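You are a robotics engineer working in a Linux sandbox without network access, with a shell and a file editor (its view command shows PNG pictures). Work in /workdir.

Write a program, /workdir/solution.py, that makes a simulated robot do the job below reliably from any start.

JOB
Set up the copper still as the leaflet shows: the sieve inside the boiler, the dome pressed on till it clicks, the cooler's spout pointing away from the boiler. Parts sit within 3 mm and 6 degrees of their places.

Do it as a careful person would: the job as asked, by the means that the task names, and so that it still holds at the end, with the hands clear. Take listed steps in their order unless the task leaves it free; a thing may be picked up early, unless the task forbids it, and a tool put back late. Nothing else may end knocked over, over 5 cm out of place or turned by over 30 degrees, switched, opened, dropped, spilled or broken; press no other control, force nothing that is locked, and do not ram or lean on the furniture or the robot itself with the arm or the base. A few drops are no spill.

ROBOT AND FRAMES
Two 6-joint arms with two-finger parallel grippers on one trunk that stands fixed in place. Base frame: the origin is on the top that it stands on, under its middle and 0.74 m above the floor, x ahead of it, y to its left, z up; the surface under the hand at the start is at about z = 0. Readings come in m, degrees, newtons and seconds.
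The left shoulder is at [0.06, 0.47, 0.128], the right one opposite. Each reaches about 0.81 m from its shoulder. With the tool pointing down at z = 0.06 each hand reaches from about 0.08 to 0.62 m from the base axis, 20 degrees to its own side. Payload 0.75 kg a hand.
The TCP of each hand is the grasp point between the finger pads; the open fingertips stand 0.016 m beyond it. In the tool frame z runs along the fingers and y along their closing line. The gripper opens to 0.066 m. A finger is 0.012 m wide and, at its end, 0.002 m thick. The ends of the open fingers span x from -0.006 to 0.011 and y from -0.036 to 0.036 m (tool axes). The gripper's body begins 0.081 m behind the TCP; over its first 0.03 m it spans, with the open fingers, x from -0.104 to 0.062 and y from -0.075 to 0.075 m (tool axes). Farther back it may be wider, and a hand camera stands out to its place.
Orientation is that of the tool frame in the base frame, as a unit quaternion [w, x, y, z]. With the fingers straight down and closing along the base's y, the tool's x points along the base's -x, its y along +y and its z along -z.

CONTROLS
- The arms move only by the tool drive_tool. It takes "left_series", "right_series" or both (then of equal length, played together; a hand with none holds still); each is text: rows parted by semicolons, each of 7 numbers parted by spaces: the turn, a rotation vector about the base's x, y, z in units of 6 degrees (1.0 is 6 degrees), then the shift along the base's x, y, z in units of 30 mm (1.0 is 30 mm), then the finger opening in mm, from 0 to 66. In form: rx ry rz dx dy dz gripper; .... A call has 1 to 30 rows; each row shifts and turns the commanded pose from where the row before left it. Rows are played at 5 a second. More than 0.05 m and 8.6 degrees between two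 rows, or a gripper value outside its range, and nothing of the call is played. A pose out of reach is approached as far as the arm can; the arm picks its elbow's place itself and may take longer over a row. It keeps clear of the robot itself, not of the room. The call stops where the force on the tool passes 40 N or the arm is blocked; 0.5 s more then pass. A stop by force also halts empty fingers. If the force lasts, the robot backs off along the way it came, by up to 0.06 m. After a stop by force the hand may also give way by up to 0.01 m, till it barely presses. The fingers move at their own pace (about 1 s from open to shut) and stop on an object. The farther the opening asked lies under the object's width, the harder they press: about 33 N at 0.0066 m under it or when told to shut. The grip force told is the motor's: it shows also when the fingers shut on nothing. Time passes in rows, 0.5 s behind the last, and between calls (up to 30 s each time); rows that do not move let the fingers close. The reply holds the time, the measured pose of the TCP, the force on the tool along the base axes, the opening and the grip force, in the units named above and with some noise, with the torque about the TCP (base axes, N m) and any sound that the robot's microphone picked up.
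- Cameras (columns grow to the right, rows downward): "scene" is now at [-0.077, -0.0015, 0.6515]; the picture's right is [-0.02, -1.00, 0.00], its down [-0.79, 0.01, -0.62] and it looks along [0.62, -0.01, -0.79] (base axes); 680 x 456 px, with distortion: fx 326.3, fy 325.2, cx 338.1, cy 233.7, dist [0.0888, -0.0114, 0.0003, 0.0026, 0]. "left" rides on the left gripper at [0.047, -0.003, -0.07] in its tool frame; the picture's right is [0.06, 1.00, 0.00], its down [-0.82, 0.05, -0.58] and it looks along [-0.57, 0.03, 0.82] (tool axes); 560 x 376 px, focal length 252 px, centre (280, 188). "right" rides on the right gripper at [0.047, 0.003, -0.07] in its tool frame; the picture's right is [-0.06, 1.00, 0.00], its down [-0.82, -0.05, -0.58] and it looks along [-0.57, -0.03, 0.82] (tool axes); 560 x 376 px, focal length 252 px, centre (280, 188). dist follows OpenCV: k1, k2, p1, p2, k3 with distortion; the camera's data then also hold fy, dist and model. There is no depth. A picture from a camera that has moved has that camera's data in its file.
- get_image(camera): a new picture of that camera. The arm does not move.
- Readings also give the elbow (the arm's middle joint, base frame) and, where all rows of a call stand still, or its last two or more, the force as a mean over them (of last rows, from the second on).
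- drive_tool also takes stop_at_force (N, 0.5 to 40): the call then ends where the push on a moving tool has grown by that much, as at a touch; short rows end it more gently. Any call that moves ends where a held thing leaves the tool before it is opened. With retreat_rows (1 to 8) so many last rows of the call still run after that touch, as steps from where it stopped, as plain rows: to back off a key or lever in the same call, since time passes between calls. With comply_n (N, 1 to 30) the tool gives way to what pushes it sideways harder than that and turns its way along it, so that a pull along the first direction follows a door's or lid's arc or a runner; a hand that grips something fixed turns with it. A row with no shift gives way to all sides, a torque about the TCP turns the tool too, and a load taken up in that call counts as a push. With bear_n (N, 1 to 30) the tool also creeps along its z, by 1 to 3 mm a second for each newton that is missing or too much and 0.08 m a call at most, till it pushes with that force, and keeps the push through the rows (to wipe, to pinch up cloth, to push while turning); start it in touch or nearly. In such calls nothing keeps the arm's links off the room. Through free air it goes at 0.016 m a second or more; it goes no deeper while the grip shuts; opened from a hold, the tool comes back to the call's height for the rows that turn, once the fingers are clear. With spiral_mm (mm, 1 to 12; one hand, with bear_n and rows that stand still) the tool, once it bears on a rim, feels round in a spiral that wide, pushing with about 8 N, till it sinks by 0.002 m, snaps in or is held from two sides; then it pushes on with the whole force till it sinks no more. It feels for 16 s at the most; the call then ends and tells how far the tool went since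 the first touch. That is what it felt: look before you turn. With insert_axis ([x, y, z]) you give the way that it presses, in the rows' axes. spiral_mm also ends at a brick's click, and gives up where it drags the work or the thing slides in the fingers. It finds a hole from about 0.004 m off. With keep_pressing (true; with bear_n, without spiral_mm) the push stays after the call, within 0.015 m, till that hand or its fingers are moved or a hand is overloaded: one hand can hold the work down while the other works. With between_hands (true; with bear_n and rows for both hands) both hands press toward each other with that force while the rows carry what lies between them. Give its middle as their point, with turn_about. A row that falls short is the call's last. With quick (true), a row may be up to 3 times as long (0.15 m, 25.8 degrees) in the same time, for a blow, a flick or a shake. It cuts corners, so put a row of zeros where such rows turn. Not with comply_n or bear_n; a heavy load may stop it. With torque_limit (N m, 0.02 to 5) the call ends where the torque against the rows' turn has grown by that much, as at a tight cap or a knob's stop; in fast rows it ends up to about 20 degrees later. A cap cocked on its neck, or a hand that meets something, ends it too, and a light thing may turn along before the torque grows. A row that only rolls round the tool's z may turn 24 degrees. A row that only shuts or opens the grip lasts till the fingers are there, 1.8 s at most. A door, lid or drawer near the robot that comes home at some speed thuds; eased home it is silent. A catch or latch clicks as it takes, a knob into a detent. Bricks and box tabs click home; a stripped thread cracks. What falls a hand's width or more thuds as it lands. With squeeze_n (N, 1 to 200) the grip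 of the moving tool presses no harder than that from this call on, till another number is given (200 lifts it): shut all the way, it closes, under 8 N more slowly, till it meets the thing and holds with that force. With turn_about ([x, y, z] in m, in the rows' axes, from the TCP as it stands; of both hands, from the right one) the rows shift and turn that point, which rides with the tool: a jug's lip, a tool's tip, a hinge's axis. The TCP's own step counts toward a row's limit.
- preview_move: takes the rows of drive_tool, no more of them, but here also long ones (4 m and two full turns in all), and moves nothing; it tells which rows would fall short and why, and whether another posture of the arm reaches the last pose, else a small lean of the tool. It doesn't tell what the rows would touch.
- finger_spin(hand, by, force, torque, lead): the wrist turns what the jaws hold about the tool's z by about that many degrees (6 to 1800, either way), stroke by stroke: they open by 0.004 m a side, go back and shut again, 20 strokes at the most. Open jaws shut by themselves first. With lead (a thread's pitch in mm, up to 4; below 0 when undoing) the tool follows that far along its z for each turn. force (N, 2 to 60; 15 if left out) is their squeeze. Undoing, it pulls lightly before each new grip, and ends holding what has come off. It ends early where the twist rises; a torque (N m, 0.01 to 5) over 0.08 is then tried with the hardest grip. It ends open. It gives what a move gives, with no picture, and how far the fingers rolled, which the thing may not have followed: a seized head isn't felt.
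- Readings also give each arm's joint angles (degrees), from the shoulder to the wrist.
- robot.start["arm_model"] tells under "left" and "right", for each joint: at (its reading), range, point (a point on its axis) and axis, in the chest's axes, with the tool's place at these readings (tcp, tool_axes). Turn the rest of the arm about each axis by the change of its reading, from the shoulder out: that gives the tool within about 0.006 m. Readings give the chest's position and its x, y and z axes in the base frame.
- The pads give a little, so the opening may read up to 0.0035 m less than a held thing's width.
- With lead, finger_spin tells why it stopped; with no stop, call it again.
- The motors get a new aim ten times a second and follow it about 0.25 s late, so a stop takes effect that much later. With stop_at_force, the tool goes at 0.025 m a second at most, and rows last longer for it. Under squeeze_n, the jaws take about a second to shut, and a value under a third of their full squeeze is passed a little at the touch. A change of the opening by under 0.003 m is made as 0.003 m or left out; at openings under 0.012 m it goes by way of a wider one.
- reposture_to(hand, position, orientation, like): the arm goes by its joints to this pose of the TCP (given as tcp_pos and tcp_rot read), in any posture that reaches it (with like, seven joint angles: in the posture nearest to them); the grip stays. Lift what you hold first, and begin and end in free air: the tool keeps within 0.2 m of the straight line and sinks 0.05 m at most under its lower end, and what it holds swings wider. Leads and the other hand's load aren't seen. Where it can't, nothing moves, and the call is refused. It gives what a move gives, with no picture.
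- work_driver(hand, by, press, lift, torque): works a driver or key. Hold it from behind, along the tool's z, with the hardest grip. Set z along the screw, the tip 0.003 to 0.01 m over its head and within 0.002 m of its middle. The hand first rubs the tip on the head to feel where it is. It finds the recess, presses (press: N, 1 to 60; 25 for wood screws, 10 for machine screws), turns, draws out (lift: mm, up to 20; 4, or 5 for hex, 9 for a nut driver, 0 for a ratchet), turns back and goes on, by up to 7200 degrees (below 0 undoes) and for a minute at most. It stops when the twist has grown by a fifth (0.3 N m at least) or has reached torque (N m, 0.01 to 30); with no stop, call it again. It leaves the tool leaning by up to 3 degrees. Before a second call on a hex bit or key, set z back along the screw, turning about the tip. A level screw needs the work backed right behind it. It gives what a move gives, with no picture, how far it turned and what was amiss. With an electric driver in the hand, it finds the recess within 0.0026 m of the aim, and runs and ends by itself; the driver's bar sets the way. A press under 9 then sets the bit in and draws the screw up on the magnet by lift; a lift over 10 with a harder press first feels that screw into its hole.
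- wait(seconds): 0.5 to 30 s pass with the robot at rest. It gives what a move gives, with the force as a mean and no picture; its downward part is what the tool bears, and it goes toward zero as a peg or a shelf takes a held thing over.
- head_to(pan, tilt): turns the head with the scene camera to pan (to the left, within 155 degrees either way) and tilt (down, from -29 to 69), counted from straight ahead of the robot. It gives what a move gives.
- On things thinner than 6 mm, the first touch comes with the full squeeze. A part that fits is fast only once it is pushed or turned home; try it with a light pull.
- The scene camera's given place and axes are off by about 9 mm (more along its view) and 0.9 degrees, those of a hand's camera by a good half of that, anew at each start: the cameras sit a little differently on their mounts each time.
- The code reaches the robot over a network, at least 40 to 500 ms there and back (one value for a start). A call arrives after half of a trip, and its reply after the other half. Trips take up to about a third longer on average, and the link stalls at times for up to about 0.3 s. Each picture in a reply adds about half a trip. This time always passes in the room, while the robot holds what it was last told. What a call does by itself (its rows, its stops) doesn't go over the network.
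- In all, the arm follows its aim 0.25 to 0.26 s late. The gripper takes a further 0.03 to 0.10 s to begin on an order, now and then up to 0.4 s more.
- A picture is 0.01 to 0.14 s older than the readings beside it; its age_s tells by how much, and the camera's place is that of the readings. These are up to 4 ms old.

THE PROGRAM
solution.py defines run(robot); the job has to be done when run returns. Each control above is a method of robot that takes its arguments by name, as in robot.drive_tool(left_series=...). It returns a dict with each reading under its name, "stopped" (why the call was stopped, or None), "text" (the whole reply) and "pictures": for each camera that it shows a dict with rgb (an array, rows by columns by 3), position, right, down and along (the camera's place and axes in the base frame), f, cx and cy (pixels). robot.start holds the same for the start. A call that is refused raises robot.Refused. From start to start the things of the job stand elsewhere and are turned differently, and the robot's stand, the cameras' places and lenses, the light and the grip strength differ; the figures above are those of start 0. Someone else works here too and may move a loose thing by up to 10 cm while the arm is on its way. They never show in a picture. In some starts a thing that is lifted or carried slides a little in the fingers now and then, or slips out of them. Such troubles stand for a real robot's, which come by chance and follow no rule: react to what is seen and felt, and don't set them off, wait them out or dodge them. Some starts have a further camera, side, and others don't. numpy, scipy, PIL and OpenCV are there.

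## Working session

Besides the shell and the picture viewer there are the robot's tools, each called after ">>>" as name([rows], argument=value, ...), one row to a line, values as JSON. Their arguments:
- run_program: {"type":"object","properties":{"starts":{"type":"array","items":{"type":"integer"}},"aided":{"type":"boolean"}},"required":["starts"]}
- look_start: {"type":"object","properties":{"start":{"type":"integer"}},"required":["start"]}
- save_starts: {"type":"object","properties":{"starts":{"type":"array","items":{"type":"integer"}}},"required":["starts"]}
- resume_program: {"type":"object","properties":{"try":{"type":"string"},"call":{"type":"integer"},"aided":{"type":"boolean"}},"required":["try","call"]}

Start 0 reads:
time: 0.0
left_tcp_pos: [0.2946, 0.1965, 0.2733]
left_tcp_rot: [-0.007, 0.003, 1.0, 0.008]
left_wrist_force: [0.2, 0.1, -0.1]
left_torque: [-0.03, -0.02, 0.0]
left_finger_gap: 0.066
left_finger_force: 0.2
left_joint angles: [49.4, 1.7, 0.0, 79.3, 0.0, 100.2, 49.1]
left_elbow: [0.1049, 0.4178, 0.4261]
right_tcp_pos: [0.3441, -0.0697, 0.2141]
right_tcp_rot: [-0.008, -0.005, 1.0, -0.01]
right_wrist_force: [-1.1, -0.5, -0.7]
right_torque: [0.0, -0.05, 0.0]
right_finger_gap: 0.066
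right_finger_force: 0.0
right_joint angles: [54.6, 29.8, 0.0, 49.7, 0.1, 102.0, 53.9]
right_elbow: [0.176, -0.3059, 0.3589]
chest position: [0.0, -0.0001, 0.1281]
chest axes: [[1.0, -0.0002, 0.0], [0.0002, 1.0, 0.0], [0.0, 0.0, 1.0]]
head pan, tilt: [-1.1, 51.9]
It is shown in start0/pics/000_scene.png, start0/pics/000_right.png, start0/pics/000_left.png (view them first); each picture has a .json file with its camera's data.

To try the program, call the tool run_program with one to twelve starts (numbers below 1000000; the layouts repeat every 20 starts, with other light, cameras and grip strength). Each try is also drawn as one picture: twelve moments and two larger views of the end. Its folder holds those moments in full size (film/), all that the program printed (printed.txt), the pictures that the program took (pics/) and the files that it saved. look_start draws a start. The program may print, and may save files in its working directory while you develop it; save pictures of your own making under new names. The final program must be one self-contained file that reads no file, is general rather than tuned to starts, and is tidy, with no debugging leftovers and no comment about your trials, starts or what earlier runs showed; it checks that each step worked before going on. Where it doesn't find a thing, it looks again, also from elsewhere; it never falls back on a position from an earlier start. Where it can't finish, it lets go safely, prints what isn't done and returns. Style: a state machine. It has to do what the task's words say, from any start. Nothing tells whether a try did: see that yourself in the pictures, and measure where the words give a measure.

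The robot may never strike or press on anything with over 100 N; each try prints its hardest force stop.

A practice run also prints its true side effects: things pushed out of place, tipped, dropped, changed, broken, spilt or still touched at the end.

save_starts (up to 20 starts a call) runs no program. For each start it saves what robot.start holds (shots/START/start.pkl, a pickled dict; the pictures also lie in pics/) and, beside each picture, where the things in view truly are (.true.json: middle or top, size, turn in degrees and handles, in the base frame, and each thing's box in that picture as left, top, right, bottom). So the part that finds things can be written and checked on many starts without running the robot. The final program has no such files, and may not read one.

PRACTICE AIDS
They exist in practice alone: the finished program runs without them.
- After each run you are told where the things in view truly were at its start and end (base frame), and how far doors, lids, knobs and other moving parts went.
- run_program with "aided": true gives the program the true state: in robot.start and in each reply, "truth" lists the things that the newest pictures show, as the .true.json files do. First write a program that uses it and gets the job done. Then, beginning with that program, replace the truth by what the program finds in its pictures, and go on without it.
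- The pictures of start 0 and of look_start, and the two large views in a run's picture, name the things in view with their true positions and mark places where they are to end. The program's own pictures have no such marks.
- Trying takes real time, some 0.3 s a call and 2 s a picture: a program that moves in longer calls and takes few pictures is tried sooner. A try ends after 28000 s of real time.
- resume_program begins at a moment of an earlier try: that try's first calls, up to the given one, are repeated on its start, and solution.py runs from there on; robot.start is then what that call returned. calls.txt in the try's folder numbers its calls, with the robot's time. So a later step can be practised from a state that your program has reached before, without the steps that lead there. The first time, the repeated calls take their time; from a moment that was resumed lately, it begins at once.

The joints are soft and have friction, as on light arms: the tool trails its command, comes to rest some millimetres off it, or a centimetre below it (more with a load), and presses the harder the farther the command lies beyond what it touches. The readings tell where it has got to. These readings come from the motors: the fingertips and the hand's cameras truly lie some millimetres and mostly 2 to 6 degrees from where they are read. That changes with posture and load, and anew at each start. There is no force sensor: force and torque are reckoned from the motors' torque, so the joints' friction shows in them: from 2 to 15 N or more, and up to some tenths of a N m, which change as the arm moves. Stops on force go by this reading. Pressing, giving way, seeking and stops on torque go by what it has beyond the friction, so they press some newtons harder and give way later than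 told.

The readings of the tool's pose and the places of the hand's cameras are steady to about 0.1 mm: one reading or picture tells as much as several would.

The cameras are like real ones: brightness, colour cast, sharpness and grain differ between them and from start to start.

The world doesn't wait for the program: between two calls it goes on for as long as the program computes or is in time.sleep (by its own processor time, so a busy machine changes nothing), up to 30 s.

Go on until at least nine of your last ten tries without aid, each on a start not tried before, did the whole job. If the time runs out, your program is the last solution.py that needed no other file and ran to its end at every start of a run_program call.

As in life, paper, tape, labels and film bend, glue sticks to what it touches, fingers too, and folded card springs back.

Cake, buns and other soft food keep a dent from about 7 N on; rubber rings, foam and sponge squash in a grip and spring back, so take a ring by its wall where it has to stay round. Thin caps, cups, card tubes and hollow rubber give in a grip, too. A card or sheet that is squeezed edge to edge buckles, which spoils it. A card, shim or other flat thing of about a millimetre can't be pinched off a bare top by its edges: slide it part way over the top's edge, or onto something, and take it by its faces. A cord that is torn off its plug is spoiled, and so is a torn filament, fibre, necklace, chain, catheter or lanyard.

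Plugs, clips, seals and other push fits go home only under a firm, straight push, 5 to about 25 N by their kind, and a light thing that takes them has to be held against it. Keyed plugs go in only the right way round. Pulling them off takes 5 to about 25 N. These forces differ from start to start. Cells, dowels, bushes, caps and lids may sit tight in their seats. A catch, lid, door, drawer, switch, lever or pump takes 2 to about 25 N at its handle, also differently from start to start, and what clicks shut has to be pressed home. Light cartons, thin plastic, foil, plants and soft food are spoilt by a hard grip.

```bash
cd /workdir; ls -laR . | head -50; for f in start0/pics/*.json; do echo $f; cat $f; echo; done; nproc; free -g; python3 -c "import cv2, scipy, numpy; print(cv2.__version__, scipy.__version__, numpy.__version__)"; pip list 2>/dev/null
```

```text
.:
total 16
drwxr-xr-x  4 agent agent 4096 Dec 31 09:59 .
drwxr-xr-x 22 root  root  4096 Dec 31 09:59 ..
drwxr-xr-x  2 agent agent 4096 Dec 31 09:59 pics
drwxr-xr-x  3 agent agent 4096 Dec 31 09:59 start0

./pics:
total 8
drwxr-xr-x 2 agent agent 4096 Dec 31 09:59 .
drwxr-xr-x 4 agent agent 4096 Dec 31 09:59 ..

./start0:
total 12
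drwxr-xr-x 3 agent agent 4096 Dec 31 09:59 .
drwxr-xr-x 4 agent agent 4096 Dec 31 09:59 ..
drwxr-xr-x 2 agent agent 4096 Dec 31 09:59 pics

./start0/pics:
total 1048
drwxr-xr-x 2 agent agent   4096 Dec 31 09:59 .
drwxr-xr-x 3 agent agent   4096 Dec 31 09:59 ..
-rw-r--r-- 1 agent agent    198 Jan  1  1970 000_left.json
-rw-r--r-- 1 agent agent 311821 Jan  1  1970 000_left.png
-rw-r--r-- 1 agent agent    201 Jan  1  1970 000_right.json
-rw-r--r-- 1 agent agent 254835 Jan  1  1970 000_right.png
-rw-r--r-- 1 agent agent    278 Jan  1  1970 000_scene.json
-rw-r--r-- 1 agent agent 476353 Jan  1  1970 000_scene.png
start0/pics/000_left.json
{"position": [0.2484, 0.1926, 0.3431], "right": [-0.0544, 0.9984, 0.0184], "down": [0.8249, 0.0346, 0.5643], "along": [0.5627, 0.0459, -0.8254], "f": 252.1, "cx": 280.0, "cy": 188.0, "age_s": 0.023}
start0/pics/000_right.json
{"position": [0.2978, -0.0659, 0.2855], "right": [0.0488, 0.9986, -0.0181], "down": [0.8261, -0.0301, 0.5627], "along": [0.5614, -0.0424, -0.8265], "f": 252.1, "cx": 280.0, "cy": 188.0, "age_s": 0.028}
start0/pics/000_scene.json
{"position": [-0.077, -0.0015, 0.6515], "right": [-0.0188, -0.9998, 0.0], "down": [-0.7873, 0.0148, -0.6164], "along": [0.6163, -0.0116, -0.7874], "f": 326.3, "cx": 338.1, "cy": 233.7, "fy": 325.2, "dist": [0.0888, -0.0114, 0.0003, 0.0026, 0], "model": "radial", "age_s": 0.025}
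2
               total        used        free      shared  buff/cache   available
Mem:               3           0           3           0           0           3
Swap:              0           0           0
4.12.0 1.16.1 2.3.5
```

View /workdir/start0/pics/000_scene.png

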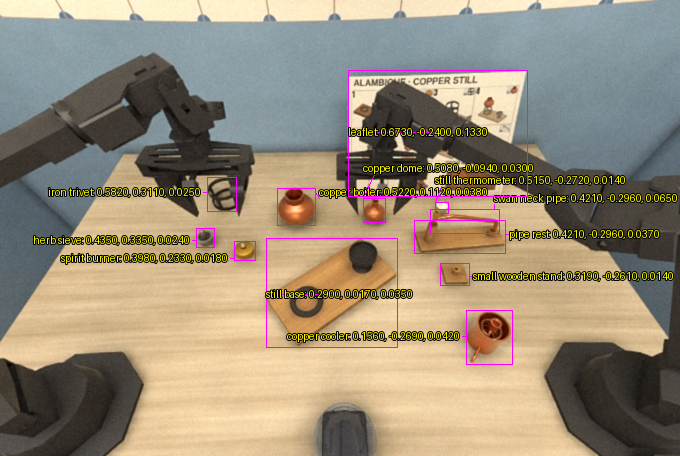

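View /workdir/start0/pics/000_right.png

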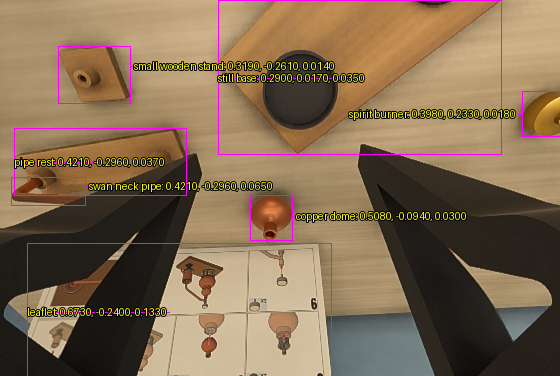

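View /workdir/start0/pics/000_left.png

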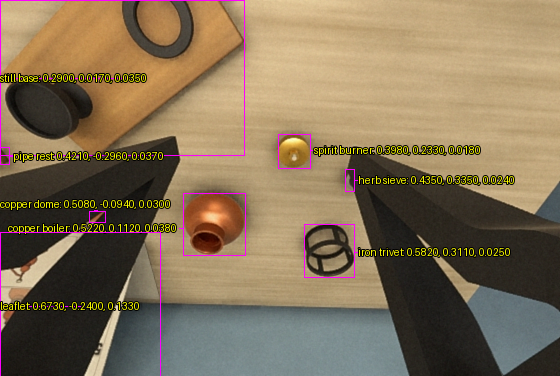

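>>> save_starts(starts=[0,1,2,3,4,5,6,7,8,9,10,11,12,13,14,15,16,17,18,19])

```text
shots/0: start.pkl, pics/000_scene.true.json, pics/000_right.true.json, pics/000_left.true.json
shots/1: start.pkl, pics/000_scene.true.json, pics/000_right.true.json, pics/000_left.true.json
shots/2: start.pkl, pics/000_scene.true.json, pics/000_right.true.json, pics/000_left.true.json
shots/3: start.pkl, pics/000_scene.true.json, pics/000_right.true.json, pics/000_left.true.json
shots/4: start.pkl, pics/000_scene.true.json, pics/000_right.true.json, pics/000_left.true.json
shots/5: start.pkl, pics/000_scene.true.json, pics/000_right.true.json, pics/000_left.true.json
shots/6: start.pkl, pics/000_scene.true.json, pics/000_right.true.json, pics/000_left.true.json
shots/7: start.pkl, pics/000_scene.true.json, pics/000_right.true.json, pics/000_left.true.json
shots/8: start.pkl, pics/000_scene.true.json, pics/000_right.true.json, pics/000_left.true.json
shots/9: start.pkl, pics/000_scene.true.json, pics/000_right.true.json, pics/000_left.true.json
shots/10: start.pkl, pics/000_scene.true.json, pics/000_right.true.json, pics/000_left.true.json
shots/11: start.pkl, pics/000_scene.true.json, pics/000_right.true.json, pics/000_left.true.json
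shots/12: start.pkl, pics/000_scene.true.json, pics/000_right.true.json, pics/000_left.true.json
shots/13: start.pkl, pics/000_scene.true.json, pics/000_right.true.json, pics/000_left.true.json
shots/14: start.pkl, pics/000_scene.true.json, pics/000_right.true.json, pics/000_left.true.json
shots/15: start.pkl, pics/000_scene.true.json, pics/000_right.true.json, pics/000_left.true.json
shots/16: start.pkl, pics/000_scene.true.json, pics/000_right.true.json, pics/000_left.true.json
shots/17: start.pkl, pics/000_scene.true.json, pics/000_right.true.json, pics/000_left.true.json
shots/18: start.pkl, pics/000_scene.true.json, pics/000_right.true.json, pics/000_left.true.json
shots/19: start.pkl, pics/000_scene.true.json, pics/000_right.true.json, pics/000_left.true.json
```

>>> look_start(start=1)

```text
time: 0.0
left_tcp_pos: [0.3561, 0.4714, 0.2484]
left_tcp_rot: [-0.01, 0.0, 1.0, 0.001]
left_wrist_force: [-0.3, -0.1, -1.6]
left_torque: [-0.01, 0.01, 0.01]
left_finger_gap: 0.0659
left_finger_force: 0.1
left_joint angles: [-0.2, -11.1, 0.0, 98.4, -0.1, 93.9, -0.3]
left_elbow: [0.06, 0.47, 0.434]
right_tcp_pos: [0.3946, -0.4703, 0.2022]
right_tcp_rot: [-0.009, 0.002, 1.0, -0.001]
right_wrist_force: [-0.7, 0.2, -0.2]
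right_torque: [-0.01, 0.01, -0.01]
right_finger_gap: 0.0659
right_finger_force: 0.1
right_joint angles: [0.0, -3.7, 0.0, 99.3, 0.0, 85.6, 0.2]
right_elbow: [0.1001, -0.4698, 0.4309]
chest position: [-0.0002, 0.0, 0.1279]
chest axes: [[1.0, 0.0, 0.0], [0.0, 1.0, 0.0], [0.0, 0.0, 1.0]]
head pan, tilt: [18.1, 54.8]
pictures: runs/002_start1/pics/000_scene.png, runs/002_start1/pics/000_right.png, runs/002_start1/pics/000_left.png
```

```bash
cd /workdir; ls -la shots/0 shots/0/pics shots/1/pics runs/*; cat shots/0/pics/000_scene.true.json; echo; python3 -c "
import pickle
s=pickle.load(open('shots/0/start.pkl','rb'))
for k,v in s.items():
    if k=='pictures':
        for c,p in v.items(): print(c,{a:(b if a!='rgb' else b.shape) for a,b in p.items()})
    else: print(k,v)
"; ls shots/*/pics | grep side
```

```text
runs/002_start1:
total 12
drwxr-xr-x 3 agent agent 4096 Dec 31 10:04 .
drwxr-xr-x 3 agent agent 4096 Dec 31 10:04 ..
drwxr-xr-x 2 agent agent 4096 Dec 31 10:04 pics

shots/0:
total 2160
drwxr-xr-x  3 agent agent    4096 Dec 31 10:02 .
drwxr-xr-x 22 agent agent    4096 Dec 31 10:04 ..
drwxr-xr-x  2 agent agent    4096 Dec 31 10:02 pics
-rw-r--r--  1 agent agent 2198453 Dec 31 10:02 start.pkl

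shots/0/pics:
total 1076
drwxr-xr-x 2 agent agent   4096 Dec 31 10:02 .
drwxr-xr-x 3 agent agent   4096 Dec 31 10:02 ..
-rw-r--r-- 1 agent agent    198 Jan  1  1970 000_left.json
-rw-r--r-- 1 agent agent 320071 Jan  1  1970 000_left.png
-rw-r--r-- 1 agent agent   1952 Jan  1  1970 000_left.true.json
-rw-r--r-- 1 agent agent    201 Jan  1  1970 000_right.json
-rw-r--r-- 1 agent agent 255866 Jan  1  1970 000_right.png
-rw-r--r-- 1 agent agent   1925 Jan  1  1970 000_right.true.json
-rw-r--r-- 1 agent agent    278 Jan  1  1970 000_scene.json
-rw-r--r-- 1 agent agent 485154 Jan  1  1970 000_scene.png
-rw-r--r-- 1 agent agent   2078 Jan  1  1970 000_scene.true.json

shots/1/pics:
total 860
drwxr-xr-x 2 agent agent   4096 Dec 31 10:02 .
drwxr-xr-x 3 agent agent   4096 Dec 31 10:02 ..
-rw-r--r-- 1 agent agent    197 Jan  1  1970 000_left.json
-rw-r--r-- 1 agent agent 221030 Jan  1  1970 000_left.png
-rw-r--r-- 1 agent agent   1783 Jan  1  1970 000_left.true.json
-rw-r--r-- 1 agent agent    199 Jan  1  1970 000_right.json
-rw-r--r-- 1 agent agent 251965 Jan  1  1970 000_right.png
-rw-r--r-- 1 agent agent   1785 Jan  1  1970 000_right.true.json
-rw-r--r-- 1 agent agent    277 Jan  1  1970 000_scene.json
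-rw-r--r-- 1 agent agent 370678 Jan  1  1970 000_scene.png
-rw-r--r-- 1 agent agent   2076 Jan  1  1970 000_scene.true.json
{"time_s": 0.0, "things": [{"name": "still base", "centre": [0.29, 0.017, 0.035], "size": [0.27, 0.13, 0.07], "yaw": -54.0, "tilt": 0, "foot_top_z": [0.0, 0.07], "box": [266, 238, 397, 347]}, {"name": "spirit burner", "centre": [0.398, 0.233, 0.018], "size": [0.046, 0.046, 0.035], "yaw": 116.0, "tilt": 0, "foot_top_z": [0.0, 0.035], "box": [234, 241, 255, 260]}, {"name": "iron trivet", "centre": [0.582, 0.311, 0.025], "size": [0.082, 0.082, 0.05], "yaw": 33.0, "tilt": 0, "foot_top_z": [0.0, 0.05], "box": [207, 177, 236, 211]}, {"name": "copper boiler", "centre": [0.522, 0.112, 0.038], "size": [0.1, 0.1, 0.076], "yaw": -120.0, "tilt": 0, "foot_top_z": [0.0, 0.076], "box": [277, 188, 315, 225]}, {"name": "herb sieve", "centre": [0.435, 0.335, 0.024], "size": [0.04, 0.04, 0.047], "yaw": -170.0, "tilt": 0, "foot_top_z": [0.0, 0.047], "box": [196, 228, 214, 247]}, {"name": "copper cooler", "centre": [0.156, -0.269, 0.042], "size": [0.087, 0.058, 0.084], "yaw": 142.0, "tilt": 0, "foot_top_z": [0.0, 0.084], "box": [466, 310, 512, 364]}, {"name": "swan neck pipe", "centre": [0.421, -0.296, 0.065], "size": [0.168, 0.013, 0.101], "yaw": -85.0, "tilt": 0, "foot_top_z": [0.014, 0.115], "box": [430, 209, 499, 233]}, {"name": "still thermometer", "centre": [0.515, -0.272, 0.014], "size": [0.03, 0.03, 0.028], "yaw": 155.0, "tilt": 0, "foot_top_z": [0.0, 0.028], "box": [435, 202, 448, 213]}, {"name": "copper dome", "centre": [0.508, -0.094, 0.03], "size": [0.058, 0.058, 0.06], "yaw": 38.0, "tilt": 0, "foot_top_z": [0.0, 0.06], "box": [363, 198, 385, 222]}, {"name": "small wooden stand", "centre": [0.319, -0.261, 0.014], "size": [0.05, 0.05, 0.028], "yaw": -90.0, "tilt":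 0, "foot_top_z": [0.0, 0.028], "box": [440, 263, 469, 285]}, {"name": "pipe rest", "centre": [0.421, -0.296, 0.037], "size": [0.205, 0.06, 0.073], "yaw": -85.0, "tilt": 0, "foot_top_z": [0.0, 0.073], "box": [414, 220, 505, 253]}, {"name": "leaflet", "centre": [0.673, -0.24, 0.133], "size": [0.42, 0.193, 0.265], "yaw": -92.0, "tilt": 0, "foot_top_z": [0.0, 0.265], "box": [348, 70, 527, 196]}]}
stopped None
text time: 0.0
left_tcp_pos: [0.2946, 0.1965, 0.2733]
left_tcp_rot: [-0.007, 0.003, 1.0, 0.008]
left_wrist_force: [0.2, 0.1, -0.1]
left_torque: [-0.03, -0.02, 0.0]
left_finger_gap: 0.066
left_finger_force: 0.2
left_joint angles: [49.4, 1.7, 0.0, 79.3, 0.0, 100.2, 49.1]
left_elbow: [0.1049, 0.4178, 0.4261]
right_tcp_pos: [0.3441, -0.0697, 0.2141]
right_tcp_rot: [-0.008, -0.005, 1.0, -0.01]
right_wrist_force: [-1.1, -0.5, -0.7]
right_torque: [0.0, -0.05, 0.0]
right_finger_gap: 0.066
right_finger_force: 0.0
right_joint angles: [54.6, 29.8, 0.0, 49.7, 0.1, 102.0, 53.9]
right_elbow: [0.176, -0.3059, 0.3589]
chest position: [0.0, -0.0001, 0.1281]
chest axes: [[1.0, -0.0002, 0.0], [0.0002, 1.0, 0.0], [0.0, 0.0, 1.0]]
head pan, tilt: [-1.1, 51.9]
time 0.0
left_tcp_pos [0.2946, 0.1965, 0.2733]
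left_tcp_rot [-0.007, 0.003, 1.0, 0.008]
left_wrist_force [0.2, 0.1, -0.1]
left_torque [-0.03, -0.02, 0.0]
left_finger_gap 0.066
left_finger_force 0.2
left_joint angles [49.4, 1.7, 0.0, 79.3, 0.0, 100.2, 49.1]
left_elbow [0.1049, 0.4178, 0.4261]
right_tcp_pos [0.3441, -0.0697, 0.2141]
right_tcp_rot [-0.008, -0.005, 1.0, -0.01]
right_wrist_force [-1.1, -0.5, -0.7]
right_torque [0.0, -0.05, 0.0]
right_finger_gap 0.066
right_finger_force 0.0
right_joint angles [54.6, 29.8, 0.0, 49.7, 0.1, 102.0, 53.9]
right_elbow [0.176, -0.3059, 0.3589]
chest position [0.0, -0.0001, 0.1281]
chest axes [[1.0, -0.0002, 0.0], [0.0002, 1.0, 0.0], [0.0, 0.0, 1.0]]
head pan, tilt [-1.1, 51.9]
scene {'position': array([-0.077 , -0.0015,  0.6515]), 'right': array([-0.0188, -0.9998,  0.    ]), 'down': array([-0.7873,  0.0148, -0.6164]), 'along': array([ 0.6163, -0.0116, -0.7874]), 'f': 326.3, 'cx': 338.1, 'cy': 233.7, 'fy': 325.2, 'dist': array([ 0.0888, -0.0114,  0.0003,  0.0026,  0.    ]), 'model': 'radial', 'age_s': 0.025, 'rgb': (456, 680, 3)}
right {'position': array([ 0.2978, -0.0659,  0.2855]), 'right': array([ 0.0488,  0.9986, -0.0181]), 'down': array([ 0.8261, -0.0301,  0.5627]), 'along': array([ 0.5614, -0.0424, -0.8265]), 'f': 252.1, 'cx': 280.0, 'cy': 188.0, 'age_s': 0.028, 'rgb': (376, 560, 3)}
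left {'position': array([0.2484, 0.1926, 0.3431]), 'right': array([-0.0544,  0.9984,  0.0184]), 'down': array([0.8249, 0.0346, 0.5643]), 'along': array([ 0.5627,  0.0459, -0.8254]), 'f': 252.1, 'cx': 280.0, 'cy': 188.0, 'age_s': 0.023, 'rgb': (376, 560, 3)}
arm_model {'left': {'at': [49.39, 1.68, 0.0, 79.33, 0.01, 100.21, 49.05], 'range': [[-175.0, 175.0], [-104.0, 70.0], [0.0, 0.0], [2.0, 178.0], [-175.0, 175.0], [-105.0, 126.0], [-175.0, 175.0]], 'point': [[0.06, 0.47, -0.048], [0.06, 0.47, 0.0], [0.06, 0.47, 0.0], [0.1045, 0.4181, 0.2982], [0.2331, 0.2682, 0.3294], [0.2974, 0.1932, 0.345], [0.2959, 0.1949, 0.2403]], 'axis': [[0.0, 0.0, -1.0], [0.7591, 0.6509, 0.0], [0.0, 0.0, 0.0], [0.7591, 0.6509, 0.0], [-0.643, 0.7498, -0.1561], [0.7591, 0.6509, -0.0001], [0.014, -0.0162, 0.9998]], 'slides': [False, False, False, False, False, False, False], 'tcp': [0.2946, 0.1964, 0.1453], 'tool_axes': [[-0.9999, 0.005, 0.0133], [0.0052, 0.9999, 0.0161], [-0.0133, 0.0162, -0.9998]]}, 'right': {'at': [54.6, 29.78, 0.0, 49.66, 0.11, 101.96, 53.94], 'range': [[-175.0, 175.0], [-104.0, 70.0], [0.0, 0.0], [2.0, 178.0], [-175.0, 175.0], [-105.0, 126.0], [-175.0, 175.0]], 'point': [[0.06, -0.47, -0.048], [0.06, -0.47, 0.0], [0.06, -0.47, 0.0], [0.1763, -0.3064, 0.2308], [0.2902, -0.1462, 0.2675], [0.3471, -0.066, 0.2858], [0.3455, -0.068, 0.1811]], 'axis': [[0.0, 0.0, 1.0], [-0.8151, 0.5793, 0.0], [0.0, 0.0, 0.0], [-0.8151, 0.5793, 0.0], [0.5695, 0.8013, 0.1832], [-0.8153, 0.579, 0.0019], [-0.0157, -0.0188, -0.9997]], 'slides': [False, False, False, False, False, False, False], 'tcp': [0.344, -0.0698, 0.0861], 'tool_axes': [[-0.9998, -0.0109, 0.0151], [-0.0112, 0.9998, -0.0186], [-0.0149, -0.0188, -0.9997]]}}
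```

View /workdir/runs/002_start1/pics/000_scene.png

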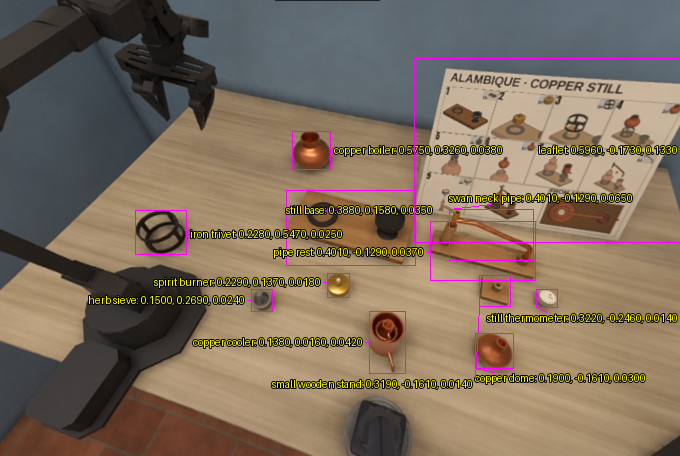

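```bash
cd /workdir; mkdir -p dev tmp; cat > dev/mont.py <<'E'
import sys, cv2, numpy as np
def mont(files, out, cols=2, scale=1.0, labels=None):
    ims=[cv2.imread(f) if isinstance(f,str) else f for f in files]
    ims=[cv2.resize(i,None,fx=scale,fy=scale,interpolation=cv2.INTER_CUBIC if scale>1 else cv2.INTER_AREA) for i in ims]
    h=max(i.shape[0] for i in ims); w=max(i.shape[1] for i in ims)
    rows=(len(ims)+cols-1)//cols
    M=np.zeros((rows*h,cols*w,3),np.uint8)
    for k,i in enumerate(ims):
        i=i.copy()
        lab = labels[k] if labels else (files[k][-34:] if isinstance(files[k],str) else str(k))
        cv2.putText(i,lab,(3,12),0,0.4,(0,0,0),3);cv2.putText(i,lab,(3,12),0,0.4,(0,255,255),1)
        M[k//cols*h:k//cols*h+i.shape[0],k%cols*w:k%cols*w+i.shape[1]]=i
    cv2.imwrite(out,M)
if __name__=='__main__':
    mont(sys.argv[4:],sys.argv[1],int(sys.argv[2]),float(sys.argv[3]))
E
python3 dev/mont.py tmp/m1.png 3 1 $(for i in 2 3 4 5 6 7 8 9 10; do echo shots/$i/pics/000_scene.png; done)
python3 dev/mont.py tmp/m2.png 3 1 $(for i in 11 12 13 14 15 16 17 18 19; do echo shots/$i/pics/000_scene.png; done)
python3 - <<'E'
import json,pickle
for i in range(20):
    s=pickle.load(open(f'/workdir/shots/{i}/start.pkl','rb'))
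    T={}
    for c in ['scene','left','right']:
        for t in json.load(open(f'/workdir/shots/{i}/pics/000_{c}.true.json'))['things']: T[t['name']]=t
    print(i, s['head pan, tilt'], s['left_tcp_pos'], s['right_tcp_pos'], s['chest position'], s['pictures']['scene']['position'], s['pictures']['scene']['f'], list(s['pictures']))
    if i<4:
      for n,t in T.items(): print('   ',n,t['centre'],t['size'],t['yaw'],t['tilt'],t['foot_top_z'])
E
```

```text
0 [-1.1, 51.9] [0.2946, 0.1965, 0.2733] [0.3441, -0.0697, 0.2141] [0.0, -0.0001, 0.1281] [-0.077  -0.0015  0.6515] 326.3 ['scene', 'right', 'left']
    still base [0.29, 0.017, 0.035] [0.27, 0.13, 0.07] -54.0 0 [0.0, 0.07]
    spirit burner [0.398, 0.233, 0.018] [0.046, 0.046, 0.035] 116.0 0 [0.0, 0.035]
    iron trivet [0.582, 0.311, 0.025] [0.082, 0.082, 0.05] 33.0 0 [0.0, 0.05]
    copper boiler [0.522, 0.112, 0.038] [0.1, 0.1, 0.076] -120.0 0 [0.0, 0.076]
    herb sieve [0.435, 0.335, 0.024] [0.04, 0.04, 0.047] -170.0 0 [0.0, 0.047]
    copper cooler [0.156, -0.269, 0.042] [0.087, 0.058, 0.084] 142.0 0 [0.0, 0.084]
    swan neck pipe [0.421, -0.296, 0.065] [0.168, 0.013, 0.101] -85.0 0 [0.014, 0.115]
    still thermometer [0.515, -0.272, 0.014] [0.03, 0.03, 0.028] 155.0 0 [0.0, 0.028]
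    copper dome [0.508, -0.094, 0.03] [0.058, 0.058, 0.06] 38.0 0 [0.0, 0.06]
    small wooden stand [0.319, -0.261, 0.014] [0.05, 0.05, 0.028] -90.0 0 [0.0, 0.028]
    pipe rest [0.421, -0.296, 0.037] [0.205, 0.06, 0.073] -85.0 0 [0.0, 0.073]
    leaflet [0.673, -0.24, 0.133] [0.42, 0.193, 0.265] -92.0 0 [0.0, 0.265]
1 [18.1, 54.8] [0.3561, 0.4714, 0.2484] [0.3946, -0.4703, 0.2022] [-0.0002, 0.0, 0.1279] [-0.0843  0.0248  0.6475] 339.9 ['scene', 'right', 'left']
    still base [0.388, 0.158, 0.035] [0.27, 0.13, 0.07] -91.0 0 [0.0, 0.07]
    spirit burner [0.229, 0.137, 0.018] [0.046, 0.046, 0.035] 104.0 0 [0.0, 0.035]
    iron trivet [0.228, 0.547, 0.025] [0.082, 0.082, 0.05] -133.0 0 [0.0, 0.05]
    copper boiler [0.575, 0.326, 0.038] [0.1, 0.1, 0.076] -67.0 0 [0.0, 0.076]
    herb sieve [0.15, 0.269, 0.024] [0.04, 0.04, 0.047] 46.0 0 [0.0, 0.047]
    copper cooler [0.138, 0.016, 0.042] [0.087, 0.058, 0.084] -150.0 0 [0.0, 0.084]
    swan neck pipe [0.401, -0.129, 0.065] [0.168, 0.013, 0.101] -90.0 0 [0.014, 0.115]
    still thermometer [0.322, -0.246, 0.014] [0.03, 0.03, 0.028] 52.0 0 [0.0, 0.028]
    copper dome [0.19, -0.161, 0.03] [0.058, 0.058, 0.06] 99.0 0 [0.0, 0.06]
    small wooden stand [0.319, -0.161, 0.014] [0.05, 0.05, 0.028] -90.0 0 [0.0, 0.028]
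    leaflet [0.596, -0.173, 0.133] [0.42, 0.193, 0.265] -84.0 0 [0.0, 0.265]
    pipe rest [0.401, -0.129, 0.037] [0.205, 0.06, 0.073] -90.0 0 [0.0, 0.073]
2 [-4.0, 54.4] [0.346, 0.2336, 0.2154] [0.374, -0.6519, 0.2135] [0.0001, -0.0, 0.1281] [-0.08   -0.0055  0.648 ] 348.5 ['scene', 'right', 'left']
    still base [0.367, 0.025, 0.035] [0.27, 0.13, 0.07] -90.0 0 [0.0, 0.07]
    spirit burner [0.377, 0.217, 0.018] [0.046, 0.046, 0.035] -39.0 0 [0.0, 0.035]
    iron trivet [0.447, 0.379, 0.025] [0.082, 0.082, 0.05] -143.0 0 [0.0, 0.05]
    copper boiler [0.564, 0.128, 0.038] [0.1, 0.1, 0.076] -78.0 0 [0.0, 0.076]
    herb sieve [0.325, 0.326, 0.024] [0.04, 0.04, 0.047] -50.0 0 [0.0, 0.047]
    copper cooler [0.261, -0.392, 0.042] [0.087, 0.058, 0.084] -105.0 0 [0.0, 0.084]
    swan neck pipe [0.475, -0.267, 0.065] [0.168, 0.013, 0.101] -83.0 0 [0.014, 0.115]
    still thermometer [0.468, 0.025, 0.014] [0.03, 0.03, 0.028] 160.0 0 [0.0, 0.028]
    copper dome [0.202, 0.024, 0.03] [0.058, 0.058, 0.06] -104.0 0 [0.0, 0.06]
    small wooden stand [0.319, -0.261, 0.014] [0.05, 0.05, 0.028] -90.0 0 [0.0, 0.028]
3 [4.1, 54.6] [0.2997, 0.2927, 0.3149] [0.3475, -0.0501, 0.2134] [-0.0001, 0.0001, 0.1282] [-0.0803  0.0057  0.6477] 272.8 ['scene', 'right', 'left']
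    still base [0.367, 0.075, 0.035] [0.27, 0.13, 0.07] -90.0 0 [0.0, 0.07]
    spirit burner [0.216, 0.09, 0.018] [0.046, 0.046, 0.035] -14.0 0 [0.0, 0.035]
    iron trivet [0.174, 0.29, 0.025] [0.082, 0.082, 0.05] -81.0 0 [0.0, 0.05]
    copper boiler [0.502, 0.105, 0.038] [0.1, 0.1, 0.076] 7.0 0 [0.0, 0.076]
    herb sieve [0.376, 0.444, 0.024] [0.04, 0.04, 0.047] -74.0 0 [0.0, 0.047]
    copper cooler [0.227, -0.362, 0.042] [0.087, 0.058, 0.084] -59.0 0 [0.0, 0.084]
    swan neck pipe [0.41, -0.205, 0.065] [0.168, 0.013, 0.101] -100.0 0 [0.014, 0.115]
    still thermometer [0.24, -0.009, 0.014] [0.03, 0.03, 0.028] 73.0 0 [0.0, 0.028]
    copper dome [0.246, -0.117, 0.03] [0.058, 0.058, 0.06] -14.0 0 [0.0, 0.06]
    pipe rest [0.41, -0.205, 0.037] [0.205, 0.06, 0.073] -100.0 0 [0.0, 0.073]
    small wooden stand [0.319, -0.211, 0.014] [0.05, 0.05, 0.028] -90.0 0 [0.0, 0.028]
    leaflet [0.615, -0.184, 0.133] [0.42, 0.193, 0.265] -87.0 0 [0.0, 0.265]
4 [-12.3, 56.5] [0.2715, 0.2277, 0.3221] [0.2874, 0.0018, 0.2139] [0.0001, -0.0, 0.1279] [-0.0842 -0.0165  0.6451] 267.9 ['scene', 'right', 'left']
5 [17.2, 58.1] [0.313, 0.2777, 0.3053] [0.3501, -0.0309, 0.2143] [0.0001, 0.0, 0.128] [-0.0878  0.0224  0.643 ] 260.5 ['scene', 'right', 'left']
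6 [10.7, 63.9] [0.3685, 0.3313, 0.2382] [0.3459, -0.0598, 0.2139] [-0.0001, -0.0001, 0.1279] [-0.0935  0.0126  0.6357] 266.7 ['scene', 'right', 'left']
7 [2.5, 59.9] [0.3638, 0.2056, 0.2165] [0.3402, -0.0888, 0.2151] [0.0, -0.0, 0.1281] [-0.0869  0.0031  0.6407] 284.1 ['scene', 'right', 'left']
8 [-3.9, 49.8] [0.3164, 0.1591, 0.2876] [0.3409, -0.087, 0.2489] [0.0, 0.0001, 0.1279] [-0.0723 -0.006   0.6517] 347.8 ['scene', 'right', 'left']
9 [-4.7, 59.6] [0.3044, 0.1798, 0.2372] [0.3333, -0.1112, 0.2151] [0.0, 0.0001, 0.1282] [-0.0866 -0.006   0.641 ] 318.2 ['scene', 'right', 'left']
10 [-6.7, 59.7] [0.3078, 0.1749, 0.2599] [0.3311, -0.1175, 0.2155] [-0.0001, 0.0001, 0.1279] [-0.087  -0.0085  0.6409] 266.8 ['scene', 'right', 'left']
11 [7.1, 51.6] [0.3694, 0.2959, 0.2476] [0.3508, -0.0321, 0.2169] [0.0, 0.0001, 0.1279] [-0.0771  0.0103  0.652 ] 259.4 ['scene', 'right', 'left']
12 [-7.7, 53.0] [0.2763, 0.0852, 0.2699] [0.3074, -0.1754, 0.2748] [0.0001, 0.0002, 0.1279] [-0.0789 -0.011   0.65  ] 258.6 ['scene', 'right', 'left']
13 [-1.0, 56.1] [0.3438, 0.3076, 0.2483] [0.3497, -0.0349, 0.2135] [0.0001, -0.0, 0.1279] [-0.082  -0.0014  0.6456] 348.6 ['scene', 'right', 'left']
14 [-7.1, 60.7] [0.3437, 0.081, 0.2497] [0.3221, -0.1427, 0.216] [-0.0001, -0.0002, 0.128] [-0.0884 -0.0089  0.6396] 290.3 ['scene', 'right', 'left']
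15 [-9.3, 65.1] [0.3674, 0.199, 0.2156] [0.3351, -0.1055, 0.2138] [0.0002, -0.0001, 0.128] [-0.0949 -0.0107  0.6343] 275.9 ['scene', 'right', 'left']
16 [-4.7, 60.3] [0.2862, 0.3726, 0.3342] [0.2857, -0.0152, 0.2139] [0.0002, 0.0, 0.128] [-0.0875 -0.006   0.6402] 310.0 ['scene', 'right', 'left']
17 [-7.9, 56.9] [0.3184, 0.1549, 0.2829] [0.3176, -0.1543, 0.2595] [0.0001, 0.0, 0.1282] [-0.0837 -0.0106  0.6445] 326.8 ['scene', 'right', 'left']
18 [16.3, 48.3] [0.2955, 0.2966, 0.2753] [0.3949, -0.4694, 0.2022] [-0.0, 0.0002, 0.1279] [-0.0765  0.0244  0.6568] 265.2 ['scene', 'right', 'left']
19 [-5.2, 52.8] [0.3071, 0.1754, 0.2516] [0.3258, -0.1337, 0.2452] [-0.0001, -0.0001, 0.1279] [-0.0783 -0.0074  0.6503] 350.3 ['scene', 'right', 'left']
```

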